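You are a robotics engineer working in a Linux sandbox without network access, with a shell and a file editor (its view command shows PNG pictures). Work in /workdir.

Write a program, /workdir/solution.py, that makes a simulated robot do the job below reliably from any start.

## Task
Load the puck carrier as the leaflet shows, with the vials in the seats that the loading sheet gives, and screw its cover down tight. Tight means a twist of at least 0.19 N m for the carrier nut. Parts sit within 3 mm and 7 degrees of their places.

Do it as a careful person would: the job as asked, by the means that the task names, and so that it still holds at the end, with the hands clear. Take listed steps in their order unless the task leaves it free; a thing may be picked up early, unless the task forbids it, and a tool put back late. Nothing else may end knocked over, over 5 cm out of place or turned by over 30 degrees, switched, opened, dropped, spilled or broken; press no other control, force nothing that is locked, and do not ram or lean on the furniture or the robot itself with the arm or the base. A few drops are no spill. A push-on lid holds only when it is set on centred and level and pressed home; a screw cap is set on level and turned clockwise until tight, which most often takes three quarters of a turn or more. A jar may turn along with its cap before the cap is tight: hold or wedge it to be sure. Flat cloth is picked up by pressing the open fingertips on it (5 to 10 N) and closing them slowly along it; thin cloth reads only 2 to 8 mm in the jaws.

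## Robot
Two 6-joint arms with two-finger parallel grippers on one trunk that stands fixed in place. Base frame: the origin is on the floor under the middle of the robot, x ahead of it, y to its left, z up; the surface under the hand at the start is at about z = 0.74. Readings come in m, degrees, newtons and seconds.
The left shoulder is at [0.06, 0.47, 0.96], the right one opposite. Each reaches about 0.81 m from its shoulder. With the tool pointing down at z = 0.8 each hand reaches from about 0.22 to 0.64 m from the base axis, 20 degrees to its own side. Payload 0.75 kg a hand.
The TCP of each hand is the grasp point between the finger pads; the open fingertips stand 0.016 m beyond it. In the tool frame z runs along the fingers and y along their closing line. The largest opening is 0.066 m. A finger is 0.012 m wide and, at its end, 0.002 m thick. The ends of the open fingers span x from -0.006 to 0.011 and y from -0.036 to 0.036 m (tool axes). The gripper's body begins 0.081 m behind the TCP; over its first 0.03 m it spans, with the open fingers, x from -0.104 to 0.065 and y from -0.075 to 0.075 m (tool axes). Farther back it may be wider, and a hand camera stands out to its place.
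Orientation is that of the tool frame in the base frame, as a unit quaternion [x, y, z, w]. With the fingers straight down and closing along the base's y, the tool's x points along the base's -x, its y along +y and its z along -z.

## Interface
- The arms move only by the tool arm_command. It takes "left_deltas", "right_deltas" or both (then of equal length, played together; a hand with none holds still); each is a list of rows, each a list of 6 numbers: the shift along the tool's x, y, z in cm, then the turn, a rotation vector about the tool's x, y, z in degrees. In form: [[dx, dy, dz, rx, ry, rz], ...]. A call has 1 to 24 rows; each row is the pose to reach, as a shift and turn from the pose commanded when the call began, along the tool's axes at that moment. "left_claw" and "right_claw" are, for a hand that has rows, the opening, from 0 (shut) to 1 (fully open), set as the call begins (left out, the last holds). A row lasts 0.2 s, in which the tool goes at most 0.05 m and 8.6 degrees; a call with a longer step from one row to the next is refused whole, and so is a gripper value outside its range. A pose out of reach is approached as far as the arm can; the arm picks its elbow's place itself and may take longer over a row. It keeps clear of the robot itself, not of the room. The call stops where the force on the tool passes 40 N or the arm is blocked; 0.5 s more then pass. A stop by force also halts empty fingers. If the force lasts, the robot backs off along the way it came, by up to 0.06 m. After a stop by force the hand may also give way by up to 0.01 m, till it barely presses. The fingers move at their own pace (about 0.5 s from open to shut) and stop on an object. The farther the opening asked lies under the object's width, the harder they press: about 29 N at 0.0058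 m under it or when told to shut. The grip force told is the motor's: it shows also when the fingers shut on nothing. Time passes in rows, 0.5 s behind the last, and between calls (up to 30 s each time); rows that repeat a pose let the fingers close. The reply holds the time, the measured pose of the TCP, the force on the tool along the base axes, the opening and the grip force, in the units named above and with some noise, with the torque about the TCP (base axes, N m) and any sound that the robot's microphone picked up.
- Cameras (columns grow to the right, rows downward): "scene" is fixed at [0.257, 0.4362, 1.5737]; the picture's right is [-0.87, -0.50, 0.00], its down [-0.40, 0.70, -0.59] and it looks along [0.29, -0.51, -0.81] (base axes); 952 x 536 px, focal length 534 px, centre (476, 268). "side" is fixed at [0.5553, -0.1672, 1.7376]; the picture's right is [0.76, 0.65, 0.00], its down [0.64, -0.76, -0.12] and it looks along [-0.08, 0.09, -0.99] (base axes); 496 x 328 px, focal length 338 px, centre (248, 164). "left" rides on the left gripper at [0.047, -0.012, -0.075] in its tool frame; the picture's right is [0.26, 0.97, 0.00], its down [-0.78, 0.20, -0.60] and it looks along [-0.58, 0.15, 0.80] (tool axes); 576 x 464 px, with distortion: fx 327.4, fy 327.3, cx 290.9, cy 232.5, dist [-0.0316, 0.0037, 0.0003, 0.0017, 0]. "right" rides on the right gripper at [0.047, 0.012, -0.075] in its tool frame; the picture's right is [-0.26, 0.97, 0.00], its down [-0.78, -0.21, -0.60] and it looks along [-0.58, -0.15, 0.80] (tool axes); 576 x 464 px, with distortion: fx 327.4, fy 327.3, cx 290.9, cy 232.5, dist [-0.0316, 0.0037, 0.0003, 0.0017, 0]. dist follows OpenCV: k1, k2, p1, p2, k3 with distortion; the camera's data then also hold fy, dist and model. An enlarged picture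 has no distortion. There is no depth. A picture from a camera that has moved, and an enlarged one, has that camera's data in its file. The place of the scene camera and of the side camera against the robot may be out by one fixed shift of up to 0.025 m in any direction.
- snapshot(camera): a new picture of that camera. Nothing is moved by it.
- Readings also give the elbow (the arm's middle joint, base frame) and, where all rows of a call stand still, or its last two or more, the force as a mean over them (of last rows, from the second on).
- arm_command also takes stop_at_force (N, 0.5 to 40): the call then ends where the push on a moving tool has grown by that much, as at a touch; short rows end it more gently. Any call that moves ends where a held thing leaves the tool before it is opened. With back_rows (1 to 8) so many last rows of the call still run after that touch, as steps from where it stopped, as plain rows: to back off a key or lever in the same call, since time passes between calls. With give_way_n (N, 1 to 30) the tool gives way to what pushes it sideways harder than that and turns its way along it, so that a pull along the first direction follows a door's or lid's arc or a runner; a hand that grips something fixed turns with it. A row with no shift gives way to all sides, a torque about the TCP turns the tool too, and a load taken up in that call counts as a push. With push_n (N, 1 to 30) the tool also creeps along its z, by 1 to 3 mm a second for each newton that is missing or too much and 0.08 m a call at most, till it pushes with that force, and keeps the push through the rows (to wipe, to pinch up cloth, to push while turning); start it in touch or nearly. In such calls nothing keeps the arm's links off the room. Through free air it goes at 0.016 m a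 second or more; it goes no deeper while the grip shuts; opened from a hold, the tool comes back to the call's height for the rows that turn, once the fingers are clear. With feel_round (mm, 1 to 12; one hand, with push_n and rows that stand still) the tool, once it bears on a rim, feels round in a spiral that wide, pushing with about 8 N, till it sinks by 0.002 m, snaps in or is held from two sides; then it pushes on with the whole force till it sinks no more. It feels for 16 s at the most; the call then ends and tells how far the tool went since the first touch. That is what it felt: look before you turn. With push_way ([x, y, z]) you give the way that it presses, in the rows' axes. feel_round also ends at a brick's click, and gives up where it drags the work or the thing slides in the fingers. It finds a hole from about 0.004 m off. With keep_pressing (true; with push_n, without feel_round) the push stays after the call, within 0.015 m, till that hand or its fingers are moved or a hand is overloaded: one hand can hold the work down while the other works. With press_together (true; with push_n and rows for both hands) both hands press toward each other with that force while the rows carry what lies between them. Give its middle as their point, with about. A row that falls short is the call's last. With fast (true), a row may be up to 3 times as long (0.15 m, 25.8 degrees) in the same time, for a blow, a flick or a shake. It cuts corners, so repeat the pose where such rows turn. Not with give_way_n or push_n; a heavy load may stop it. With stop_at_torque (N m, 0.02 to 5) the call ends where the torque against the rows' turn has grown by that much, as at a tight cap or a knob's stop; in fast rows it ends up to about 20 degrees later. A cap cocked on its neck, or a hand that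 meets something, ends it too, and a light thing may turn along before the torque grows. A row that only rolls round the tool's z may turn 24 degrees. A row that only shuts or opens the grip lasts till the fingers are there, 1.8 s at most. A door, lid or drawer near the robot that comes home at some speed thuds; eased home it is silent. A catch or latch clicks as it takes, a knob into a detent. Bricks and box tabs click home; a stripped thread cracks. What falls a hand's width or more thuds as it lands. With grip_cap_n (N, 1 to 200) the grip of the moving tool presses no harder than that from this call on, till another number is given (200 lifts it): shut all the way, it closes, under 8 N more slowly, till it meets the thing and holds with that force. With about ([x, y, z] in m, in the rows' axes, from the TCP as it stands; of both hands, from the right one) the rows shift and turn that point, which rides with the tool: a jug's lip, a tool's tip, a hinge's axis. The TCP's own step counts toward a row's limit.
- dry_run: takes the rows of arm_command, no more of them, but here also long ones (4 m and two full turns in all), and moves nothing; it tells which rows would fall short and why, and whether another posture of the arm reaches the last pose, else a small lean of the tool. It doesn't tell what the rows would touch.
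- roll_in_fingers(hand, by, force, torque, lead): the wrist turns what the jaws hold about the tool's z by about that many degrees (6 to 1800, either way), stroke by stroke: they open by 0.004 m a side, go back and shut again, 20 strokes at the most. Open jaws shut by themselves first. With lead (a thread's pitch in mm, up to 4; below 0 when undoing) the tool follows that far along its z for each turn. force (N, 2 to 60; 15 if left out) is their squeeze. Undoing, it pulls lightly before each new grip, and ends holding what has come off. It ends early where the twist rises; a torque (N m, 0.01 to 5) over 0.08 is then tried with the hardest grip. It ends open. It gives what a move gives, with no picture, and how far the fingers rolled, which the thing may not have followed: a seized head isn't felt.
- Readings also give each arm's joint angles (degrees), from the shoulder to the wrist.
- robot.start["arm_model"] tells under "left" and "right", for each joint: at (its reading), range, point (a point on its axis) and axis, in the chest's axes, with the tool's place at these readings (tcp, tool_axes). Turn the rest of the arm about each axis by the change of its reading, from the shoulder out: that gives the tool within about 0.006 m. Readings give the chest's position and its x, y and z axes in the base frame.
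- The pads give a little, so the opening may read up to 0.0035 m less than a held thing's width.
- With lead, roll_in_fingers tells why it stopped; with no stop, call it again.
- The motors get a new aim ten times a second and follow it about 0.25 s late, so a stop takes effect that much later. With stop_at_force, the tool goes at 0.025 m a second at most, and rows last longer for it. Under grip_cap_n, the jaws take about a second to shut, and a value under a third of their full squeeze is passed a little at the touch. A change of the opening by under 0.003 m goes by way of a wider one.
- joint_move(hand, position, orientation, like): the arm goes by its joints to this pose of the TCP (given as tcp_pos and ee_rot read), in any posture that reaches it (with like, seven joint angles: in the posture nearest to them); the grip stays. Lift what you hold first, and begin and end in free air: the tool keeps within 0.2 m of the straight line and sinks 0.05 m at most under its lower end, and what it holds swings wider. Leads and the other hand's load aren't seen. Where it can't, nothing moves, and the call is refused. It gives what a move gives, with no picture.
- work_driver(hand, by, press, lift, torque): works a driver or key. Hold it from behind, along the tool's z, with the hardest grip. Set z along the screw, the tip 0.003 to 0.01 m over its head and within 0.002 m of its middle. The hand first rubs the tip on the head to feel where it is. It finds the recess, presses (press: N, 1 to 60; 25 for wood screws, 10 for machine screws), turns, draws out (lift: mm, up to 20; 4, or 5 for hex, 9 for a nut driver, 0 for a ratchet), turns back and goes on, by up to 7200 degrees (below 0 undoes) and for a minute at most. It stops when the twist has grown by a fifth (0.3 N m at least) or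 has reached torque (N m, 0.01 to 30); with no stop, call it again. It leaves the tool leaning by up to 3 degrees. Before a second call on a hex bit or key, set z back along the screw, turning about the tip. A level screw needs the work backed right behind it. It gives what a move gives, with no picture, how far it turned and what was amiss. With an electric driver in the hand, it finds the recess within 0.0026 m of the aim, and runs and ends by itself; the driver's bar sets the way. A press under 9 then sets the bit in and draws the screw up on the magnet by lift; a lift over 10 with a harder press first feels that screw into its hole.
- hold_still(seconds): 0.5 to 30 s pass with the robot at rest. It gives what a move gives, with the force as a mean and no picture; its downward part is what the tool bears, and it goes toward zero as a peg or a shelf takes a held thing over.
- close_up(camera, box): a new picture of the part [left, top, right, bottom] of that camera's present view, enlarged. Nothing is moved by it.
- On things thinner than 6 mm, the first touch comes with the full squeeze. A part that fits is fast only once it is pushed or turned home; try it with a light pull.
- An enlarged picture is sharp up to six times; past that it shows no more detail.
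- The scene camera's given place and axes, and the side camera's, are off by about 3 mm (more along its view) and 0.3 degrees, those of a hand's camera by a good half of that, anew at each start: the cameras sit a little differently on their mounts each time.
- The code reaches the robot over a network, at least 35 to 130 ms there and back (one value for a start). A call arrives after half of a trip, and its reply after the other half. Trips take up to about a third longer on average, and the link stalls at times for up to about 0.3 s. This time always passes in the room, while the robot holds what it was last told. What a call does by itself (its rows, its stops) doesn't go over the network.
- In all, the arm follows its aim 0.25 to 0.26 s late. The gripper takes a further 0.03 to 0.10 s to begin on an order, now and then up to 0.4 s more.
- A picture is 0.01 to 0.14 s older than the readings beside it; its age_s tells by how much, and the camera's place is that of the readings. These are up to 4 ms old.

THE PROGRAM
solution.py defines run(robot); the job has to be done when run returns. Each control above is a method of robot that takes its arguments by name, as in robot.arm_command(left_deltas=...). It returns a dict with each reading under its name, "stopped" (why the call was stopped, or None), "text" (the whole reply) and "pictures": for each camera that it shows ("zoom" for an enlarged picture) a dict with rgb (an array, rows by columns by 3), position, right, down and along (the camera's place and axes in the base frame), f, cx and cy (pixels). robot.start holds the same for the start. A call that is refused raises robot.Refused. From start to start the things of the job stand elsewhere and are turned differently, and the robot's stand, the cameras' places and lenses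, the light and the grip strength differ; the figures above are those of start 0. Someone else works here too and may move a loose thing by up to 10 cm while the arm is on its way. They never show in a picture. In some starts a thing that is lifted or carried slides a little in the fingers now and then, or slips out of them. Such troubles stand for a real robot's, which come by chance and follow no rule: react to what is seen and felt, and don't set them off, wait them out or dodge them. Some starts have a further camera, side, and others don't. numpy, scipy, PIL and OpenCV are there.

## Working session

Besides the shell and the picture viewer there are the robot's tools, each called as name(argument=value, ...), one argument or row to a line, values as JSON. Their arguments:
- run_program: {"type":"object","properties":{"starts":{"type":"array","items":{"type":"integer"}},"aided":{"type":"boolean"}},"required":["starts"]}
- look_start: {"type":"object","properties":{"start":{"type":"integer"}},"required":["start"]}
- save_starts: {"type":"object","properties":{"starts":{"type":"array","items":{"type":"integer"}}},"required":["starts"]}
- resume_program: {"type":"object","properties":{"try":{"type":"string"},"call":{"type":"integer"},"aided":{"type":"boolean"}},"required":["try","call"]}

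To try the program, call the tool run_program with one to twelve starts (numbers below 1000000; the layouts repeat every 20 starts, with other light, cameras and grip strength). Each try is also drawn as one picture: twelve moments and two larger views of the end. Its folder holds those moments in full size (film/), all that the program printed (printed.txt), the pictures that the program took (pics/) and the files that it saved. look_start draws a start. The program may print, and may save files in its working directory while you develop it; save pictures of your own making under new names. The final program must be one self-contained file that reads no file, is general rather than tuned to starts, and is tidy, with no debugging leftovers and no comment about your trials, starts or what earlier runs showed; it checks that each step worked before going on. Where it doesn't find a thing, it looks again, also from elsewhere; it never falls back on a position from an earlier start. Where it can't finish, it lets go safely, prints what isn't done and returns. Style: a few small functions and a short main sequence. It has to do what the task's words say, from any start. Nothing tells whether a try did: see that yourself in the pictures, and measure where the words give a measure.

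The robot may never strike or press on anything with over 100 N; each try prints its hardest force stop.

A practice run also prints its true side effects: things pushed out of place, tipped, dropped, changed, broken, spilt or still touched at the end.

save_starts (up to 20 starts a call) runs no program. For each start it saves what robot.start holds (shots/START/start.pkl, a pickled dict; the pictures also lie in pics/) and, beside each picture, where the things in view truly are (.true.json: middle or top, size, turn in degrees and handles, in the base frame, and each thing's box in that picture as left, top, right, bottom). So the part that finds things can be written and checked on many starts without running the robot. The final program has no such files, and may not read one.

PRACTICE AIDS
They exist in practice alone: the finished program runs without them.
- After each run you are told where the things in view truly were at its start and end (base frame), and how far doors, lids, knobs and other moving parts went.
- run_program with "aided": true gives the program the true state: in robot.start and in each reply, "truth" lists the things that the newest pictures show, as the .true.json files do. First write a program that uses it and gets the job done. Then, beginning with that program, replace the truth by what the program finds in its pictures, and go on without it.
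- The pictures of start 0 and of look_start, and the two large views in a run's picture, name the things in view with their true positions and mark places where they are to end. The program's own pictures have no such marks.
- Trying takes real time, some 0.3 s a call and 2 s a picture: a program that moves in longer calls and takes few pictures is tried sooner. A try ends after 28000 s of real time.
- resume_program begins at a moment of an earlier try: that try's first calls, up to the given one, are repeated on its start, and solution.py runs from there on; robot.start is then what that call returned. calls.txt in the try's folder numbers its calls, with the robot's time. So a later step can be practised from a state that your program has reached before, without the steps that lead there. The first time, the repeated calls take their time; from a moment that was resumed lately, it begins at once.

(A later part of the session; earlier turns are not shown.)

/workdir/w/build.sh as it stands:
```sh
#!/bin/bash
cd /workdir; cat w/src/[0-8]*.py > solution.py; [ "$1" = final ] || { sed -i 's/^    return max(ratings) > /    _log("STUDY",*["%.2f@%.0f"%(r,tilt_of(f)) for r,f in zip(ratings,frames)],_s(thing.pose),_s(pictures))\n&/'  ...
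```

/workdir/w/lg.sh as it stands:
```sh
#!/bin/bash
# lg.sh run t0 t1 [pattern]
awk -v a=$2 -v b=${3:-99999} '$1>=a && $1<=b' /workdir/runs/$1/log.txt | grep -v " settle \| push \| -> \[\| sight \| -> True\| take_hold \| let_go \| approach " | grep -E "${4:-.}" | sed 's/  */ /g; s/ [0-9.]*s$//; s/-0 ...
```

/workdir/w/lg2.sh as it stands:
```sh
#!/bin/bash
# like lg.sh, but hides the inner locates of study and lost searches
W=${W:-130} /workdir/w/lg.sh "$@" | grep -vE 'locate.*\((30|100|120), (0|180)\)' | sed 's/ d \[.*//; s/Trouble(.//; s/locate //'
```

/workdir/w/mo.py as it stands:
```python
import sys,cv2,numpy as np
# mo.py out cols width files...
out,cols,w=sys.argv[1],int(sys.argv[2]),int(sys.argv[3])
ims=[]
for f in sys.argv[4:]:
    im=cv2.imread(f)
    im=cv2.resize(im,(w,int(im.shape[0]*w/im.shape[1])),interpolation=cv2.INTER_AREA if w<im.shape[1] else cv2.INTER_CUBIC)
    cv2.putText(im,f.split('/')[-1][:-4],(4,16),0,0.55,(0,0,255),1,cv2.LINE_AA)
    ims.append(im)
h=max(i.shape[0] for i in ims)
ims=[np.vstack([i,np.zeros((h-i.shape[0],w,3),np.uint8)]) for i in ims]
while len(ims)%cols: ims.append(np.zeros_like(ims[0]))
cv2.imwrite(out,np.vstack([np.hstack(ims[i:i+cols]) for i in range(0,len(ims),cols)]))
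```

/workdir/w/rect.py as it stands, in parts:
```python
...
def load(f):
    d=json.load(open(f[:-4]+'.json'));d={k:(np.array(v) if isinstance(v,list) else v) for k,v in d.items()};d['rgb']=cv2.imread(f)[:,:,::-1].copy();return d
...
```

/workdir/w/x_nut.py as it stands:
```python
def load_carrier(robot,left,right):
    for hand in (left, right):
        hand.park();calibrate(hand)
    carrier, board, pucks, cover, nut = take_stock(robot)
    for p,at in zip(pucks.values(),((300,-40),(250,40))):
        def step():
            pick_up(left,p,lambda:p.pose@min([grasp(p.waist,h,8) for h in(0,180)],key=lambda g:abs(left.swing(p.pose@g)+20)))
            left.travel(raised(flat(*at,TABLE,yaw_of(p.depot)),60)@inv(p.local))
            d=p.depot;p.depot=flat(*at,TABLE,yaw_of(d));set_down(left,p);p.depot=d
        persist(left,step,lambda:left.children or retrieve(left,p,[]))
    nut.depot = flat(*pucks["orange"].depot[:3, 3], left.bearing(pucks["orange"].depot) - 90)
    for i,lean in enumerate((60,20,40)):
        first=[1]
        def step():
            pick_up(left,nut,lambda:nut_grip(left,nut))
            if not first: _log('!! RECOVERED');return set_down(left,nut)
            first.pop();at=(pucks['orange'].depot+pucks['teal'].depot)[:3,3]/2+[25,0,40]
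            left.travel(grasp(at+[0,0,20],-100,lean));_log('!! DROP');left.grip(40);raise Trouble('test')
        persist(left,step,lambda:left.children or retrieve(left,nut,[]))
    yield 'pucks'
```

```bash
cd /workdir; w/build.sh; { sed 's/^def load_carrier/def _nut_test/' w/x_nut.py; sed 's/^def load_carrier/def _vial_test/' w/x_rec2.py; cat <<'EOF'
def load_carrier(robot,left,right):
    k=round(robot.start['left_tcp_pos'][0]*1e4)%3
    print('TEST','nut' if k else 'vial')
    return (_nut_test if k else _vial_test)(robot,left,right)
EOF
} > w/x_both.py; cat w/x_both.py >> solution.py; python3 - <<'EOF'
import pickle,glob
for s in range(20):
    try: d=pickle.load(open(f'/workdir/shots/{s}/start.pkl','rb'));print(s,round(d['left_tcp_pos'][0]*1e4)%3,end='; ')
    except Exception as e: print(s,e)
EOF
nproc
```

```text
0 1; 1 0; 2 0; 3 1; 4 1; 5 0; 6 1; 7 2; 8 1; 9 0; 10 0; 11 0; 12 1; 13 2; 14 1; 15 1; 16 1; 17 2; 18 2; 19 0; 2
```

run_program(
  starts=[3,4,7,8,13,1,2,5],
  aided=true,
)

```text
start 3: the program ran to its end; ended at 770 s after 382 calls; force stops 0; side effects: none; picture: runs/030_start3/film.png
truly, at the start (base frame, m): puck carrier middle [0.528, -0.046, 0.779], turned -99.0 degrees; orange vial puck middle [0.483, 0.165, 0.763], turned 81.0 degrees; teal vial puck middle [0.489, 0.285, 0.763], turned -87.0 degrees; red sample vial middle [0.625, -0.276, 0.763], turned 93.0 degrees; yellow sample vial middle [0.57, -0.203, 0.763], turned 93.0 degrees; blue sample vial middle [0.579, -0.355, 0.763], turned 93.0 degrees; green sample vial middle [0.62, -0.2, 0.763], turned 93.0 degrees; black sample vial middle [0.575, -0.279, 0.763], turned 93.0 degrees; green sample vial middle [0.577, -0.317, 0.763], turned 93.0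 degrees; blue sample vial middle [0.629, -0.352, 0.763], turned 93.0 degrees; red sample vial middle [0.572, -0.241, 0.763], turned 93.0 degrees; yellow sample vial middle [0.627, -0.314, 0.763], turned 93.0 degrees; carrier cover middle [0.614, 0.219, 0.763], turned -93.0 degrees; carrier nut middle [0.541, 0.223, 0.76], turned 87.0 degrees; vial board middle [0.54, -0.281, 0.746], turned -87.0 degrees; puck board middle [0.546, 0.222, 0.75], turned -93.0 degrees
truly, at the end (base frame, m): puck carrier middle [0.528, -0.046, 0.779], turned -99.0 degrees; orange vial puck middle [0.298, -0.044, 0.751], turned 81.0 degrees; teal vial puck middle [0.25, 0.032, 0.751], turned -86.0 degrees; red sample vial middle [0.625, -0.276, 0.763], turned 93.0 degrees; yellow sample vial middle [0.57, -0.203, 0.763], turned 93.0 degrees; blue sample vial middle [0.579, -0.355, 0.763], turned 93.0 degrees; green sample vial middle [0.62, -0.2, 0.763], turned 93.0 degrees; black sample vial middle [0.575, -0.279, 0.763], turned 93.0 degrees; green sample vial middle [0.577, -0.317, 0.763], turned 93.0 degrees; blue sample vial middle [0.629, -0.352, 0.763], turned 93.0 degrees; red sample vial middle [0.572, -0.241, 0.763], turned 93.0 degrees; yellow sample vial middle [0.627, -0.314, 0.763], turned 93.0 degrees; carrier cover middle [0.614, 0.219, 0.763], turned -93.0 degrees; carrier nut middle [0.483, 0.167, 0.76], turned -82.0 degrees; vial board middle [0.54, -0.281, 0.746], turned -87.0 degrees; puck board middle [0.546, 0.222, 0.75], turned -93.0 degrees
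TEST nut
Trouble: test.
Trouble: test.
Trouble: test.
The carrier is loaded and its nut is tight.

start 4: the program ran to its end; ended at 300 s after 252 calls; force stops 0; side effects: none; picture: runs/030_start4/film.png
truly, at the start (base frame, m): puck carrier middle [0.524, -0.047, 0.779], turned -95.0 degrees; orange vial puck middle [0.473, 0.163, 0.763], turned 80.0 degrees; teal vial puck middle [0.483, 0.283, 0.763], turned -88.0 degrees; red sample vial middle [0.607, -0.27, 0.763], turned 89.0 degrees; yellow sample vial middle [0.558, -0.194, 0.763], turned 89.0 degrees; blue sample vial middle [0.557, -0.346, 0.763], turned 89.0 degrees; green sample vial middle [0.608, -0.194, 0.763], turned 89.0 degrees; black sample vial middle [0.557, -0.27, 0.763], turned 89.0 degrees; green sample vial middle [0.557, -0.308, 0.763], turned 89.0 degrees; blue sample vial middle [0.607, -0.346, 0.763], turned 89.0 degrees; red sample vial middle [0.558, -0.232, 0.763], turned 89.0 degrees; yellow sample vial middle [0.607, -0.308, 0.763], turned 89.0 degrees; carrier cover middle [0.605, 0.213, 0.763], turned -94.0 degrees; carrier nut middle [0.533, 0.219, 0.76], turned 86.0 degrees; vial board middle [0.522, -0.269, 0.746], turned -91.0 degrees; purple sample vial middle [0.608, -0.232, 0.763], turned 89.0 degrees
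truly, at the end (base frame, m): puck carrier middle [0.524, -0.047, 0.779], turned -95.0 degrees; orange vial puck middle [0.297, -0.046, 0.751], turned 80.0 degrees; teal vial puck middle [0.23, 0.003, 0.751], turned -83.0 degrees; red sample vial middle [0.607, -0.27, 0.763], turned 89.0 degrees; yellow sample vial middle [0.558, -0.194, 0.763], turned 89.0 degrees; blue sample vial middle [0.557, -0.346, 0.763], turned 89.0 degrees; green sample vial middle [0.608, -0.194, 0.763], turned 89.0 degrees; black sample vial middle [0.557, -0.27, 0.763], turned 89.0 degrees; green sample vial middle [0.557, -0.308, 0.763], turned 89.0 degrees; blue sample vial middle [0.607, -0.346, 0.763], turned 89.0 degrees; red sample vial middle [0.558, -0.232, 0.763], turned 89.0 degrees; yellow sample vial middle [0.607, -0.308, 0.763], turned 89.0 degrees; carrier cover middle [0.605, 0.213, 0.763], turned -94.0 degrees; carrier nut middle [0.533, 0.219, 0.76], turned 86.0 degrees; vial board middle [0.522, -0.269, 0.746], turned -91.0 degrees; puck board middle [0.538, 0.218, 0.75], turned -94.0 degrees
TEST nut
Trouble: the left arm was stopped: stopped in row 22 (left hand): the held thing left the tool; the commanded pose is now the measured one.
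Trouble: the fingers missed the teal puck.
Trouble: the fingers missed the teal puck.
Trouble: the fingers missed the teal puck.
Trouble: the fingers missed the teal puck.
Trouble: the fingers missed the teal puck.
Trouble: the fingers missed the teal puck.
Trouble: the fingers missed the teal puck.
Giving up, since a step fails again and again. Not done: pucks, vials, cover, nut.

start 7: the program ran to its end; ended at 1077 s after 542 calls; force stops 0; side effects: none; picture: runs/030_start7/film.png
truly, at the start (base frame, m): puck carrier middle [0.54, -0.052, 0.779], turned -81.0 degrees; orange vial puck middle [0.467, 0.149, 0.763], turned 85.0 degrees; teal vial puck middle [0.464, 0.27, 0.763], turned -83.0 degrees; red sample vial middle [0.592, -0.294, 0.763], turned 88.0 degrees; yellow sample vial middle [0.545, -0.216, 0.763], turned 88.0 degrees; blue sample vial middle [0.54, -0.368, 0.763], turned 88.0 degrees; green sample vial middle [0.595, -0.218, 0.763], turned 88.0 degrees; black sample vial middle [0.542, -0.292, 0.763], turned 88.0 degrees; green sample vial middle [0.541, -0.33, 0.763], turned 88.0 degrees; blue sample vial middle [0.59, -0.37, 0.763], turned 88.0 degrees; red sample vial middle [0.544, -0.254, 0.763], turned 88.0 degrees; yellow sample vial middle [0.591, -0.332, 0.763], turned 88.0 degrees; carrier cover middle [0.594, 0.213, 0.763], turned -89.0 degrees; carrier nut middle [0.521, 0.211, 0.76], turned 91.0 degrees; puck board middle [0.526, 0.211, 0.75], turned -89.0 degrees; vial board middle [0.508, -0.291, 0.746], turned -92.0 degrees
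truly, at the end (base frame, m): puck carrier middle [0.54, -0.052, 0.779], turned -81.0 degrees; orange vial puck middle [0.301, -0.041, 0.751], turned 86.0 degrees; teal vial puck middle [0.253, 0.04, 0.751], turned -82.0 degrees; red sample vial middle [0.592, -0.294, 0.763], turned 88.0 degrees; yellow sample vial middle [0.545, -0.216, 0.763], turned 88.0 degrees; blue sample vial middle [0.54, -0.368, 0.763], turned 88.0 degrees; green sample vial middle [0.595, -0.218, 0.763], turned 88.0 degrees; black sample vial middle [0.542, -0.292, 0.763], turned 88.0 degrees; green sample vial middle [0.541, -0.33, 0.763], turned 88.0 degrees; blue sample vial middle [0.59, -0.37, 0.763], turned 88.0 degrees; red sample vial middle [0.544, -0.254, 0.763], turned 88.0 degrees; yellow sample vial middle [0.591, -0.332, 0.763], turned 88.0 degrees; carrier cover middle [0.592, 0.213, 0.763], turned -89.0 degrees; carrier nut middle [0.469, 0.15, 0.76], turned 169.0 degrees; vial board middle [0.508, -0.291, 0.746], turned -92.0 degrees; puck board middle [0.524, 0.212, 0.75], turned -89.0 degrees
TEST nut
Trouble: test.
Trouble: the fingers missed the nut.
Trouble: test.
Trouble: the fingers missed the nut.
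Trouble: the left arm was stopped: stopped in row 11 (left hand): the held thing left the tool; the commanded pose is now the measured one.
Trouble: test.
The carrier is loaded and its nut is tight.

start 8: the program ran to its end; ended at 400 s after 198 calls; force stops 0; side effects: none; picture: runs/030_start8/film.png
truly, at the start (base frame, m): puck carrier middle [0.527, -0.047, 0.779], turned -97.0 degrees; orange vial puck middle [0.461, 0.172, 0.763], turned 75.0 degrees; teal vial puck middle [0.479, 0.291, 0.763], turned -93.0 degrees; red sample vial middle [0.628, -0.272, 0.763], turned 88.0 degrees; yellow sample vial middle [0.58, -0.195, 0.763], turned 88.0 degrees; blue sample vial middle [0.576, -0.347, 0.763], turned 88.0 degrees; green sample vial middle [0.63, -0.196, 0.763], turned 88.0 degrees; black sample vial middle [0.578, -0.271, 0.763], turned 88.0 degrees; green sample vial middle [0.577, -0.309, 0.763], turned 88.0 degrees; blue sample vial middle [0.626, -0.348, 0.763], turned 88.0 degrees; red sample vial middle [0.579, -0.233, 0.763], turned 88.0 degrees; yellow sample vial middle [0.627, -0.31, 0.763], turned 88.0 degrees; carrier cover middle [0.596, 0.212, 0.763], turned -99.0 degrees; carrier nut middle [0.524, 0.223, 0.76], turned 81.0 degrees; puck board middle [0.529, 0.222, 0.75], turned -99.0 degrees; vial board middle [0.543, -0.27, 0.746], turned -92.0 degrees
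truly, at the end (base frame, m): puck carrier middle [0.527, -0.047, 0.779], turned -97.0 degrees; orange vial puck middle [0.302, -0.037, 0.751], turned 76.0 degrees; teal vial puck middle [0.254, 0.04, 0.751], turned -93.0 degrees; red sample vial middle [0.628, -0.272, 0.763], turned 88.0 degrees; yellow sample vial middle [0.58, -0.195, 0.763], turned 88.0 degrees; blue sample vial middle [0.576, -0.347, 0.763], turned 88.0 degrees; green sample vial middle [0.63, -0.196, 0.763], turned 88.0 degrees; black sample vial middle [0.578, -0.271, 0.763], turned 88.0 degrees; green sample vial middle [0.577, -0.309, 0.763], turned 88.0 degrees; blue sample vial middle [0.626, -0.348, 0.763], turned 88.0 degrees; red sample vial middle [0.579, -0.233, 0.763], turned 88.0 degrees; yellow sample vial middle [0.627, -0.31, 0.763], turned 88.0 degrees; carrier cover middle [0.596, 0.212, 0.763], turned -99.0 degrees; carrier nut middle [0.49, 0.173, 0.76], turned -48.0 degrees; puck board middle [0.529, 0.222, 0.75], turned -99.0 degrees; vial board middle [0.543, -0.27, 0.746], turned -92.0 degrees
TEST nut
Trouble: test.
Trouble: the left arm does not get where it is sent.
Trouble: the left arm does not get where it is sent.
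Trouble: the left arm does not get where it is sent.
Trouble: the left arm does not get where it is sent.
Trouble: the left arm does not get where it is sent.
Trouble: the left arm does not get where it is sent.
Trouble: the left arm does not get where it is sent.
Giving up, since a step fails again and again. Not done: pucks, vials, cover, nut.

start 13: the program ran to its end; ended at 958 s after 520 calls; force stops 0; side effects: none; picture: runs/030_start13/film.png
truly, at the start (base frame, m): puck carrier middle [0.543, -0.033, 0.779], turned -93.0 degrees; orange vial puck middle [0.467, 0.154, 0.763], turned 82.0 degrees; teal vial puck middle [0.472, 0.274, 0.763], turned -86.0 degrees; red sample vial middle [0.617, -0.281, 0.763], turned 86.0 degrees; yellow sample vial middle [0.573, -0.202, 0.763], turned 86.0 degrees; blue sample vial middle [0.562, -0.353, 0.763], turned 86.0 degrees; green sample vial middle [0.623, -0.205, 0.763], turned 86.0 degrees; black sample vial middle [0.568, -0.277, 0.763], turned 86.0 degrees; green sample vial middle [0.565, -0.315, 0.763], turned 86.0 degrees; blue sample vial middle [0.612, -0.357, 0.763], turned 86.0 degrees; red sample vial middle [0.57, -0.239, 0.763], turned 86.0 degrees; yellow sample vial middle [0.615, -0.319, 0.763], turned 86.0 degrees; carrier cover middle [0.598, 0.208, 0.763], turned -92.0 degrees; carrier nut middle [0.525, 0.212, 0.76], turned 88.0 degrees; vial board middle [0.533, -0.275, 0.746], turned -94.0 degrees; purple sample vial middle [0.62, -0.243, 0.763], turned 86.0 degrees
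truly, at the end (base frame, m): puck carrier middle [0.543, -0.033, 0.779], turned -93.0 degrees; orange vial puck middle [0.295, -0.054, 0.751], turned 82.0 degrees; teal vial puck middle [0.245, 0.026, 0.751], turned -86.0 degrees; red sample vial middle [0.617, -0.281, 0.763], turned 86.0 degrees; yellow sample vial middle [0.573, -0.202, 0.763], turned 86.0 degrees; blue sample vial middle [0.562, -0.353, 0.763], turned 86.0 degrees; green sample vial middle [0.623, -0.205, 0.763], turned 86.0 degrees; black sample vial middle [0.568, -0.277, 0.763], turned 86.0 degrees; green sample vial middle [0.565, -0.315, 0.763], turned 86.0 degrees; blue sample vial middle [0.612, -0.357, 0.763], turned 86.0 degrees; red sample vial middle [0.57, -0.239, 0.763], turned 86.0 degrees; yellow sample vial middle [0.615, -0.319, 0.763], turned 86.0 degrees; carrier cover middle [0.597, 0.209, 0.763], turned -93.0 degrees; carrier nut middle [0.468, 0.155, 0.76], turned -45.0 degrees; vial board middle [0.533, -0.275, 0.746], turned -94.0 degrees; puck board middle [0.529, 0.212, 0.75], turned -93.0 degrees
TEST nut
Trouble: test.
Trouble: the left arm was stopped: stopped in row 3 (left hand): the held thing left the tool; the commanded pose is now the measured one.
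Trouble: test.
Trouble: test.
The carrier is loaded and its nut is tight.

start 1: the program ran to its end; ended at 657 s after 371 calls; force stops 0; side effects: none; picture: runs/030_start1/film.png
truly, at the start (base frame, m): puck carrier middle [0.538, -0.048, 0.779], turned -91.0 degrees; orange vial puck middle [0.475, 0.179, 0.763], turned 92.0 degrees; teal vial puck middle [0.459, 0.298, 0.763], turned -76.0 degrees; red sample vial middle [0.596, -0.269, 0.763], turned 91.0 degrees; yellow sample vial middle [0.545, -0.194, 0.763], turned 91.0 degrees; blue sample vial middle [0.548, -0.346, 0.763], turned 91.0 degrees; green sample vial middle [0.595, -0.193, 0.763], turned 91.0 degrees; black sample vial middle [0.546, -0.27, 0.763], turned 91.0 degrees; green sample vial middle [0.547, -0.308, 0.763], turned 91.0 degrees; blue sample vial middle [0.598, -0.345, 0.763], turned 91.0 degrees; red sample vial middle [0.546, -0.232, 0.763], turned 91.0 degrees; yellow sample vial middle [0.597, -0.307, 0.763], turned 91.0 degrees; carrier cover middle [0.594, 0.255, 0.763], turned -82.0 degrees; carrier nut middle [0.521, 0.246, 0.76], turned 98.0 degrees; vial board middle [0.511, -0.271, 0.746], turned -89.0 degrees; puck board middle [0.526, 0.246, 0.75], turned -82.0 degrees
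truly, at the end (base frame, m): puck carrier middle [0.538, -0.048, 0.779], turned -91.0 degrees; orange vial puck middle [0.475, 0.179, 0.763], turned 92.0 degrees; teal vial puck middle [0.459, 0.298, 0.763], turned -76.0 degrees; red sample vial middle [0.331, -0.245, 0.76], turned 64.0 degrees; yellow sample vial middle [0.334, -0.202, 0.76], turned 62.0 degrees; blue sample vial middle [0.548, -0.346, 0.763], turned 91.0 degrees; green sample vial middle [0.595, -0.193, 0.763], turned 91.0 degrees; black sample vial middle [0.333, -0.287, 0.76], turned 61.0 degrees; green sample vial middle [0.547, -0.308, 0.763], turned 91.0 degrees; blue sample vial middle [0.598, -0.345, 0.763], turned 91.0 degrees; red sample vial middle [0.545, -0.232, 0.763], turned 91.0 degrees; yellow sample vial middle [0.597, -0.307, 0.763], turned 91.0 degrees; carrier cover middle [0.594, 0.255, 0.763], turned -82.0 degrees; carrier nut middle [0.521, 0.246, 0.76], turned 98.0 degrees; vial board middle [0.511, -0.271, 0.746], turned -89.0 degrees; puck board middle [0.526, 0.246, 0.75], turned -82.0 degrees
TEST vial
Trouble: test yellow vial.
Trouble: test red vial.
Trouble: test black vial.
The carrier is loaded and its nut is tight.

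start 2: the program ran to its end; ended at 687 s after 352 calls; force stops 0; side effects: none; picture: runs/030_start2/film.png
truly, at the start (base frame, m): puck carrier middle [0.534, -0.035, 0.779], turned -110.0 degrees; orange vial puck middle [0.486, 0.158, 0.763], turned 99.0 degrees; teal vial puck middle [0.455, 0.274, 0.763], turned -69.0 degrees; red sample vial middle [0.635, -0.286, 0.763], turned 87.0 degrees; yellow sample vial middle [0.589, -0.208, 0.763], turned 87.0 degrees; blue sample vial middle [0.581, -0.36, 0.763], turned 87.0 degrees; green sample vial middle [0.639, -0.211, 0.763], turned 87.0 degrees; black sample vial middle [0.585, -0.284, 0.763], turned 87.0 degrees; green sample vial middle [0.583, -0.322, 0.763], turned 87.0 degrees; blue sample vial middle [0.631, -0.362, 0.763], turned 87.0 degrees; red sample vial middle [0.587, -0.246, 0.763], turned 87.0 degrees; yellow sample vial middle [0.633, -0.324, 0.763], turned 87.0 degrees; carrier cover middle [0.595, 0.249, 0.763], turned -75.0 degrees; carrier nut middle [0.524, 0.23, 0.76], turned 105.0 degrees; vial board middle [0.55, -0.282, 0.746], turned -93.0 degrees; purple sample vial middle [0.637, -0.248, 0.763], turned 87.0 degrees
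truly, at the end (base frame, m): puck carrier middle [0.534, -0.035, 0.779], turned -110.0 degrees; orange vial puck middle [0.486, 0.158, 0.763], turned 99.0 degrees; teal vial puck middle [0.455, 0.274, 0.763], turned -69.0 degrees; red sample vial middle [0.331, -0.234, 0.76], turned 70.0 degrees; yellow sample vial middle [0.329, -0.196, 0.76], turned 122.0 degrees; blue sample vial middle [0.58, -0.36, 0.763], turned 87.0 degrees; green sample vial middle [0.638, -0.211, 0.763], turned 87.0 degrees; black sample vial middle [0.332, -0.273, 0.76], turned 71.0 degrees; green sample vial middle [0.582, -0.322, 0.763], turned 87.0 degrees; blue sample vial middle [0.63, -0.363, 0.763], turned 87.0 degrees; red sample vial middle [0.588, -0.243, 0.763], turned 88.0 degrees; yellow sample vial middle [0.632, -0.325, 0.763], turned 87.0 degrees; carrier cover middle [0.595, 0.249, 0.763], turned -75.0 degrees; carrier nut middle [0.524, 0.23, 0.76], turned 105.0 degrees; puck board middle [0.529, 0.231, 0.75], turned -75.0 degrees; vial board middle [0.549, -0.282, 0.746], turned -93.0 degrees
TEST vial
Trouble: test yellow vial.
Trouble: test red vial.
Trouble: the hand does not get to the red vial.
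Trouble: the hand does not get to the red vial.
Trouble: test black vial.
The carrier is loaded and its nut is tight.

start 5: the program ran to its end; ended at 437 s after 250 calls; force stops 0; side effects: none; picture: runs/030_start5/film.png
truly, at the start (base frame, m): puck carrier middle [0.528, -0.019, 0.779], turned -88.0 degrees; orange vial puck middle [0.478, 0.156, 0.763], turned 79.0 degrees; teal vial puck middle [0.488, 0.276, 0.763], turned -89.0 degrees; red sample vial middle [0.588, -0.274, 0.763], turned 81.0 degrees; yellow sample vial middle [0.55, -0.191, 0.763], turned 81.0 degrees; blue sample vial middle [0.527, -0.341, 0.763], turned 81.0 degrees; green sample vial middle [0.6, -0.199, 0.763], turned 81.0 degrees; black sample vial middle [0.539, -0.266, 0.763], turned 81.0 degrees; green sample vial middle [0.533, -0.304, 0.763], turned 81.0 degrees; blue sample vial middle [0.576, -0.349, 0.763], turned 81.0 degrees; red sample vial middle [0.544, -0.229, 0.763], turned 81.0 degrees; yellow sample vial middle [0.582, -0.311, 0.763], turned 81.0 degrees; carrier cover middle [0.611, 0.205, 0.763], turned -95.0 degrees; carrier nut middle [0.538, 0.211, 0.76], turned 85.0 degrees; puck board middle [0.543, 0.211, 0.75], turned -95.0 degrees; vial board middle [0.504, -0.261, 0.746], turned -99.0 degrees
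truly, at the end (base frame, m): puck carrier middle [0.528, -0.019, 0.779], turned -88.0 degrees; orange vial puck middle [0.478, 0.156, 0.763], turned 79.0 degrees; teal vial puck middle [0.488, 0.276, 0.763], turned -89.0 degrees; red sample vial middle [0.322, -0.231, 0.76], turned 124.0 degrees; yellow sample vial middle [0.321, -0.19, 0.76], turned 46.0 degrees; blue sample vial middle [0.527, -0.341, 0.763], turned 81.0 degrees; green sample vial middle [0.6, -0.198, 0.763], turned 81.0 degrees; black sample vial middle [0.319, -0.271, 0.76], turned 127.0 degrees; green sample vial middle [0.533, -0.303, 0.763], turned 81.0 degrees; blue sample vial middle [0.576, -0.349, 0.763], turned 81.0 degrees; red sample vial middle [0.544, -0.228, 0.763], turned 81.0 degrees; yellow sample vial middle [0.582, -0.311, 0.763], turned 81.0 degrees; carrier cover middle [0.611, 0.205, 0.763], turned -95.0 degrees; carrier nut middle [0.538, 0.211, 0.76], turned 85.0 degrees; vial board middle [0.504, -0.261, 0.746], turned -99.0 degrees; puck board middle [0.543, 0.211, 0.75], turned -95.0 degrees
TEST vial
Trouble: test yellow vial.
Trouble: test red vial.
Trouble: test black vial.
The carrier is loaded and its nut is tight.
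```

```bash
cd /workdir; grep -n '!!\|STUDY' runs/030_start8/log.txt | cut -c1-200 | head -5; W=190 w/lg2.sh 030_start8 100 190 | tail -32
```

```text
113: 122.2  !! DROP
226: 174.0    STUDY 0.21@92 0.37@59 0.34@54 0.22@95 0.32@0 0.31@0 0.28@180 0.35@51 0.24@87 0.36@42 [714.4 92.4 807.6 178.4 58.9] (P16,P17,P18)
239: 222.0    !! Trouble('the left arm does not get where it is sent')
272: 275.5    !! Trouble('the left arm does not get where it is sent')
296: 300.1    !! Trouble('the left arm does not get where it is sent')
 105.8 c19 P13 nut (40, 12) r=0.52 [518.8 220.8 758.1 0 0]
 105.8 move left [480.9 243.7 885 152.9 174.6] [520.1 220 885 151.5 180] [520.1 220 805.1 151.5 180]
 108.3 c20 P14 nut (20, 6) r=0.49 [521.9 220.9 753.9 -28.5 0]
 109.6 claw call#68 41 -> 40.9 0.1
 109.6 move left [523.2 220.2 795.9 151.7 180]
 111.4 steer [-1.1 -0.2 -8.5] left [0 -0.4 -0.9] F [0 -0.9 0.6] w 40.9 pl 34 72 39
 112.5 steer [0 -0.4 -9.9] left [-0.2 -0.2 0.1] F [-1.3 -0.2 0.4] w 40.9 pl 34 72 39
 113.5 steer [-0.2 -0.2 -6.9] left [-0.2 -0.2 0.2] F [0.6 0.2 1] w 40.9 pl 34 72 39
 114.5 claw call#73 0 -> 23.6 33.2
 117.2 steer [0 0 40] left [-0.8 1.1 3.5] F [0.6 0.5 -1.9] w 23.6 pl 34 72 39
 117.2 move left [524.8 219.1 885 151.3 178.7] [495.6 237.6 885 80 120] [495.6 237.6 818.5 80 120]
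 122.2 !! DROP
 123.2 claw call#76 40 -> 40.5 0.1
 123.2 draw_back left
 124 claw call#77 47.5 -> 47.3 0.1
 126.7 steer [0 0 56.1] left [1.1 0.9 10.8] F [2.3 -0.3 -2.1] w 47.3 pl 34 72 39
 127.7 claw call#79 66 -> 66 0
 127.7 draw_back right
 128.5 claw call#80 66 -> 66 0.1
 129.3 steer [0 0 0] left [0 0 0] F [0.6 0.7 -0.1] w 66 pl 30 72 41
 130.2 claw call#82 66 -> 66 0
 130.2 retrieve left nut ()
 130.2 find left nut
 130.2 move left [498.8 231.5 885 78.1 118.4] [459.2 252.4 885 151.4 175] [459.2 252.4 874.8 151.4 175]
 134.2 study left nut
 134.2 move left [453.7 255.3 885 152.3 174.9] [567.2 227.1 903.4 104.5 155] [567.2 227.1 903.4 104.5 155]
 167.1 move left [560.8 226.2 896.5 104.9 154.9] [518.3 144.1 903.4 -165.5 155] [518.3 144.1 903.4 -165.5 155]
 171.2 move left [521.2 148 904.1 -165.7 154.8] [545.1 184.2 918.3 149.5 170] [545.1 184.2 918.3 149.5 170]
 174 STUDY 0.21@92 0.37@59 0.34@54 0.22@95 0.32@0 0.31@0 0.28@180 0.35@51 0.24@87 0.36@42 [714.4 92.4 807.6 178.4 58.9] (P16,P17,P18)
 174 -> False
 174 find left nut
 174 move left [543 180.9 918.2 149.5 169.8] [630.6 134.8 905.4 149.6 154] [630.6 134.8 905.4 149.6 154]
```

```bash
cd /workdir; grep -n '!!\|STUDY' runs/030_start4/log.txt | cut -c1-100 | head -3; W=150 w/lg2.sh 030_start4 82 150 | head -50
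```

```text
86:  92.3   !! Trouble('the left arm was stopped: stopped in row 22 (left hand): the held thing left
140: 124.3    !! Trouble('the fingers missed the teal puck')
183: 147.6    !! Trouble('the fingers missed the teal puck')
 83.8 claw call#53 0 -> 58 26.9
 86.6 steer [0 0 40] left [-2.8 1.2 -0.7] F [0.2 -0.3 -2.8] w 58 pl 32 72 43
 86.6 move left [484.1 283.9 885 96.2 172.8] [248.9 41.4 885 96.2 172.2] [248.9 41.4 824.7 96.2 172.2]
 92.3 TEXT arm_command stopped in row 22 (left hand): the held thing left the tool; the commanded pose is now the measured one ['heard: thud', 'stoppe
 92.3 !! the left arm was stopped: stopped in row 22 (left hand): the held thing left the tool; the commanded pose is now the measured one')
 92.3 draw_back left
 93.7 claw call#56 7.1 -> 8.2 0.1
 96.6 steer [0 0 65.7] left [-2.4 3.4 -6.3] F [0.3 -0.1 -1.6] w 8.2 pl 32 72 43
 97.6 claw call#58 66 -> 65.7 0.1
 97.6 draw_back right
 98.5 claw call#59 66 -> 66.2 0.1
 99.3 steer [0 0 0] left [0 0 0] F [-0.6 0.4 0.1] w 66.2 pl 30 72 41
 100.2 claw call#61 66 -> 66.2 0.1
 100.2 retrieve left teal puck ()
 100.2 find left teal puck
 100.2 move left [257.4 33.7 892.6 96.3 173.9] [235.2 80 890.4 114.2 175] [235.2 80 890.4 114.2 175]
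 102 pick_up left teal puck 
 102 find left teal puck
 102 move left [237.7 77.2 893.4 114.3 174.4] [225.5 51.6 885 111.6 175] [225.5 51.6 883 111.6 175]
 105.1 c24 P18 teal puck (40, 12) r=0.77 [242.1 7.7 739.2 -78.1 0.3]
 105.1 move left [222.8 55.4 885 111.4 175.4] [241.6 8.2 885 101.9 172] [241.6 8.2 793.1 101.9 172]
 107.7 c25 P19 teal puck (20, 6) r=0.71 [233.3 6.2 739.5 -78.7 0.5]
 107.7 move left [233.7 6.2 793.5 101.3 172]
 108.8 TEXT arm_command None ["left hand out of reach, approached as far as the arm can: row 1 (row 1: the arm would meet the robot's body; short by 0
 108.8 c26 P20 teal puck (20, 6) r=0.71 [233.8 6.3 739.2 -78.8 0.3]
 108.8 move left [234.1 6.3 793.2 101.2 172]
 109.9 TEXT arm_command None ["left hand out of reach, approached as far as the arm can: row 1 (row 1: the arm would meet the robot's body; short by 0
 109.9 c27 P21 teal puck (20, 6) r=0.71 [234.1 6.4 739.1 -78.9 0.1]
 109.9 find left teal puck
 109.9 move left [241.9 6.1 885 101.9 172.8] [217.1 51.6 885 110.6 175] [217.1 51.6 884 110.6 175]
 112.6 c28 P22 teal puck (40, 12) r=0.76 [243.1 9.9 738.5 -78.1 0.5]
 112.6 move left [220 55.4 885 111.1 176.2] [241.9 9.4 885 101.9 172] [241.9 9.4 792.5 101.9 172]
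 115.4 c29 P23 teal puck (20, 6) r=0.72 [233.7 6.4 739.1 -78.8 0.6]
 116.5 claw call#76 66 -> 65.9 0
 116.5 move left [234.2 6.4 788.2 101.2 172]
 117.5 TEXT arm_command None ["left hand out of reach, approached as far as the arm can: row 1 (row 1: the arm would meet the robot's body; short by 0
 118.4 TEXT arm_command None ["left hand out of reach, approached as far as the arm can: row 1 (row 1: the arm would meet the robot's body; short by 0
 118.4 steer [-6.7 -0.8 -11.4] left [-6.4 0.1 -11.4] F [0.7 -0.2 1] w 65.6 pl 32 72 43
 119.2 TEXT arm_command None ["left hand out of reach, approached as far as the arm can: row 1 (row 1: the arm would meet the robot's body; short by 0
 119.2 steer [-6.4 0.1 -11.4] left [-6.4 0 -11.2] F [-0.3 -0.4 1.4] w 65.6 pl 32 72 43
 120.1 TEXT arm_command None ["left hand out of reach, approached as far as the arm can: row 1 (row 1: the arm would meet the robot's body; short by 0
 120.1 steer [-6.4 0 -11.2] left [-6.4 -0.1 -11.1] F [0.4 -0.8 1.1] w 65.6 pl 32 72 43
 120.9 TEXT arm_command None ["left hand out of reach, approached as far as the arm can: row 1 (row 1: the arm would meet the robot's body; short by 0
 120.9 steer [-6.4 -0.1 -11.1] left [-6.4 -0.2 -10.9] F [1.3 -1.3 0.6] w 65.6 pl 32 72 43
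 121.8 TEXT arm_command None ["left hand out of reach, approached as far as the arm can: row 1 (row 1: the arm would meet the robot's body; short by 0
 121.8 steer [-6.4 -0.2 -10.9] left [-6.4 -0.2 -10.9] F [0.2 -0.7 1.4] w 65.6 pl 32 72 43
 122.6 TEXT arm_command None ["left hand out of reach, approached as far as the arm can: row 1 (row 1: the arm would meet the robot's body; short by 0
 122.6 steer [-6.4 -0.2 -10.9] left [-6.4 -0.3 -10.8] F [1.3 -0.4 1.3] w 65.6 pl 32 72 43
 123.5 TEXT arm_command None ["left hand out of reach, approached as far as the arm can: row 1 (row 1: the arm would meet the robot's body; short by 0
 123.5 steer [-6.4 -0.3 -10.8] left [-6.4 -0.4 -10.7] F [0.9 -0.5 0.9] w 65.6 pl 32 72 43
```

```bash
cd /workdir; W=110 w/lg.sh 030_start8 134 135 | grep locate | sed 's/ d \[.*//'; grep -n 'STUDY' runs/030_start*/log.txt | sed 's/runs.030_//; s/log.txt:[0-9]*://; s/ (P.*//' | cut -c1-175; python3 w/mo.py w/a.png 2 576 runs/030_start8/raw/015.png runs/030_start8/raw/016.png runs/030_start8/raw/017.png runs/030_start8/raw/018.png
```

```text
 134.2 locate c21 P15 nut (120, 180) r=0.29 [485.2 170.7 735.6 -102.2 0]
 134.2 locate c22 P15 nut (120, 180) r=0.05 [501.1 242.8 748.8 -102.2 45.4]
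 134.2 locate c23 P15 nut (120, 180) r=0.04 [504.6 250.6 755.2 78.3 90.1]
 134.2 locate c24 P15 nut (120, 180) r=0.28 [484.3 171.6 758.9 77.8 177.8]
 134.2 locate c25 P15 nut (120, 180) r=0.25 [478.4 182.6 757.6 -102.2 0]
 134.2 locate c26 P15 nut (120, 180) r=0.06 [497.1 244 777.5 -102.2 43.1]
 134.2 locate c27 P15 nut (120, 180) r=0.08 [498.8 249.4 781.3 77.7 90.7]
 134.2 locate c28 P15 nut (120, 180) r=0.30 [472.5 182.3 792.3 77.8 177.7]
 134.2 locate c29 P15 nut (120, 180) r=0.25 [613.1 146.2 790.6 -102.2 0]
 134.2 locate c30 P15 nut (120, 180) r=0.29 [471.4 201.7 798.7 -157.2 46.6]
 134.2 locate c31 P15 nut (120, 180) r=0.07 [499 249.5 798.2 -102.4 88.4]
 134.2 locate c32 P15 nut (120, 180) r=0.30 [470.1 184.7 798.2 77.8 177]
 134.2 locate c33 P15 nut (120, 180) r=0.29 [628 141.3 794.2 -102.2 0]
 134.2 locate c34 P15 nut (120, 180) r=0.30 [584.6 113 806.5 97.3 29.5]
 134.2 locate c35 P15 nut (120, 180) r=0.33 [599.2 155.6 825.4 -17.7 92.1]
 134.2 locate c36 P15 nut (120, 180) r=0.30 [455.8 197.5 826.8 77.8 179.4]
start1/  77.7    STUDY 0.67@86 0.69@89 0.29@34 0.11@0 0.62@94 0.33@42 0.18@0 0.69@86 0.28@46 0.18@0 [556.3 -192.7 754.6 138.2 89.2]
start1/ 181.8    STUDY 0.64@0 0.39@27 0.63@0 0.22@78 0.39@34 0.64@0 0.31@87 0.64@0 0.33@30 0.28@90 [484.1 -282.1 741.4 94.6 0.0]
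start1/ 276.5    STUDY 0.61@87 0.64@90 0.15@29 0.14@0 0.62@91 0.27@34 0.28@0 0.62@87 0.25@30 0.28@0 [612.1 -269.0 752.4 141.2 89.6]
start1/ 386.1    STUDY 0.63@0 0.40@26 0.63@0 0.28@98 0.40@30 0.26@90 0.18@0 0.63@0 0.33@31 0.29@94 [490.0 -281.6 750.3 94.6 0.0]
start1/ 485.1    STUDY 0.59@85 0.66@89 0.35@29 0.26@0 0.60@89 0.28@34 0.26@0 0.65@87 0.35@35 0.26@0 [561.4 -266.0 753.7 163.8 89.2]
start1/ 606.9    STUDY 0.65@0 0.65@0 0.32@26 0.29@91 0.22@35 0.34@94 0.65@0 0.65@0 0.26@84 0.33@29 [479.9 -280.0 745.5 94.6 0.0]
start13/ 151.8    STUDY 0.52@179 0.52@171 0.37@48 0.46@0 0.52@178 0.39@49 0.45@0 0.52@178 0.41@35 0.45@0 [490.3 143.5 764.4 -102.3 171.1]
start13/ 233.4    STUDY 0.52@178 0.53@171 0.38@44 0.46@0 0.39@49 0.52@179 0.46@0 0.52@178 0.46@0 0.40@49 [489.1 149.3 763.7 53.0 170.6]
start13/ 379.5    STUDY 0.49@0 0.49@0 0.38@48 0.33@161 0.49@0 0.40@45 0.31@92 0.49@0 0.40@46 0.36@72 [469.6 173.8 752.6 -127.1 0.0]
start13/ 491.0    STUDY 0.52@178 0.53@171 0.39@45 0.48@0 0.52@179 0.39@47 0.48@0 0.52@178 0.46@0 0.39@45 [501.1 149.0 763.6 -101.5 170.9]
start13/ 630.1    STUDY 0.41@38 0.50@0 0.41@47 0.31@95 0.50@0 0.40@44 0.33@96 0.51@0 0.41@37 0.38@72 [470.1 168.6 748.5 143.2 0.1]
start13/ 742.2    STUDY 0.52@178 0.52@171 0.38@46 0.46@0 0.53@177 0.38@48 0.46@0 0.52@178 0.46@0 0.40@39 [477.8 238.5 763.2 -101.6 177.4]
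start13/ 887.1    STUDY 0.38@44 0.50@0 0.34@47 0.30@94 0.50@0 0.40@45 0.32@93 0.50@0 0.40@46 0.37@72 [475.9 175.6 752.1 143.0 0.0]
start2/  80.0    STUDY 0.62@0 0.62@0 0.38@26 0.32@92 0.38@33 0.62@0 0.32@86 0.62@0 0.37@31 0.29@89 [595.6 -219.0 745.5 26.4 0.0]
start2/ 172.4    STUDY 0.44@86 0.37@31 0.32@88 0.00@0 0.40@92 0.33@42 0.00@0 0.44@87 0.26@35 0.00@0 [637.3 -295.4 755.1 129.3 87.0]
start2/ 289.0    STUDY 0.64@88 0.64@90 0.29@32 0.00@0 0.64@89 0.35@41 0.00@0 0.64@87 0.34@35 0.00@0 [637.4 -295.4 755.0 129.3 87.0]
start2/ 389.5    STUDY 0.65@87 0.65@90 0.28@30 0.00@0 0.57@93 0.34@42 0.00@0 0.64@87 0.34@35 0.00@0 [636.2 -300.1 751.9 124.6 89.6]
start2/ 471.9    STUDY 0.67@0 0.44@30 0.67@0 0.32@94 0.49@34 0.67@0 0.31@87 0.67@0 0.40@33 0.36@89 [506.5 -279.5 744.8 84.2 0.0]
start2/ 567.8    STUDY 0.61@87 0.62@90 0.30@25 0.22@0 0.24@94 0.31@39 0.22@0 0.63@88 0.33@29 0.22@0 [588.5 -292.0 756.4 144.3 87.7]
start2/ 636.9    STUDY 0.66@0 0.66@0 0.42@30 0.22@97 0.66@0 0.44@29 0.29@89 0.66@0 0.50@39 0.30@89 [506.2 -273.4 749.8 84.2 0.0]
start3/ 148.8    STUDY 0.43@0 0.35@162 0.33@48 0.31@45 0.36@44 0.42@0 0.27@92 0.43@0 0.37@41 0.35@168 [517.1 213.2 757.4 -99.9 0.0]
start3/ 263.1    STUDY 0.38@162 0.47@170 0.35@45 0.42@0 0.34@49 0.47@176 0.42@0 0.46@178 0.37@35 0.42@0 [527.3 177.9 761.5 -101.7 169.6]
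start3/ 443.1    STUDY 0.35@43 0.33@45 0.33@162 0.32@46 0.36@46 0.41@0 0.29@93 0.42@0 0.34@45 0.34@74 [483.8 172.9 750.5 141.5 0.1]
start3/ 575.3    STUDY 0.32@48 0.46@95 0.35@49 0.31@0 0.37@92 0.38@48 0.29@178 0.34@48 0.24@49 0.31@0 [530.5 220.0 762.5 -117.3 94.8]
start3/ 698.9    STUDY 0.41@0 0.32@47 0.32@161 0.29@45 0.37@44 0.42@0 0.29@93 0.42@0 0.34@43 0.34@166 [495.9 171.0 748.0 -125.6 0.1]
start5/  73.5    STUDY 0.60@83 0.64@90 0.28@35 0.14@0 0.64@91 0.46@36 0.21@0 0.65@88 0.31@45 0.18@0 [557.4 -207.5 758.3 126.6 87.9]
start5/ 183.5    STUDY 0.61@0 0.43@29 0.61@0 0.26@89 0.44@32 0.61@0 0.24@84 0.61@0 0.41@31 0.35@85 [455.2 -246.4 756.0 79.5 0.0]
start5/ 285.1    STUDY 0.58@0 0.41@27 0.58@0 0.25@92 0.35@33 0.58@0 0.17@84 0.58@0 0.36@29 0.29@88 [602.8 -289.4 745.5 19.2 0.0]
start5/ 388.0    STUDY 0.59@0 0.37@30 0.59@0 0.35@86 0.39@33 0.34@85 0.59@0 0.59@0 0.24@88 0.37@32 [551.1 -278.8 747.8 21.9 0.0]
start7/ 149.3    STUDY 0.37@160 0.50@171 0.36@46 0.44@0 0.39@47 0.49@179 0.44@0 0.49@179 0.39@32 0.44@0 [500.3 148.3 760.9 -102.6 170.6]
start7/ 218.3    STUDY 0.48@179 0.48@177 0.46@0 0.40@47 0.38@46 0.48@176 0.46@0 0.46@171 0.41@34 0.46@0 [499.5 154.8 769.0 -36.3 179.4]
start7/ 361.4    STUDY 0.46@0 0.31@47 0.31@91 0.46@0 0.46@0 0.37@44 0.30@92 0.46@0 0.38@37 0.35@71 [469.6 147.1 751.9 -128.3 0.0]
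start7/ 469.7    STUDY 0.46@178 0.46@177 0.46@0 0.35@48 0.39@47 0.47@0 0.46@178 0.47@178 0.43@36 0.46@0 [496.7 169.0 767.8 -101.2 178.0]
start7/ 539.4    STUDY 0.46@178 0.47@171 0.36@47 0.43@0 0.39@47 0.46@179 0.42@0 0.44@171 0.40@35 0.43@0 [499.3 162.7 760.4 145.7 170.8]
start7/ 682.6    STUDY 0.45@0 0.33@45 0.33@45 0.45@0 0.45@0 0.39@45 0.30@92 0.45@0 0.39@36 0.36@70 [475.1 150.9 751.5 -128.3 0.0]
start7/ 754.2    STUDY 0.38@44 0.33@45 0.35@47 0.45@0 0.39@45 0.45@0 0.30@92 0.45@0 0.40@37 0.35@72 [476.5 151.8 751.5 142.5 0.1]
start7/ 883.6    STUDY 0.34@40 0.41@97 0.28@45 0.24@177 0.45@92 0.29@46 0.26@0 0.26@52 0.25@94 0.32@39 [495.0 201.1 767.6 -99.7 92.2]
start7/1010.4    STUDY 0.46@0 0.35@46 0.46@0 0.30@92 0.46@0 0.38@45 0.31@92 0.46@0 0.40@36 0.35@167 [476.9 151.8 748.6 -128.3 0.1]
start8/ 174.0    STUDY 0.21@92 0.37@59 0.34@54 0.22@95 0.32@0 0.31@0 0.28@180 0.35@51 0.24@87 0.36@42 [714.4 92.4 807.6 178.4 58.9]
```

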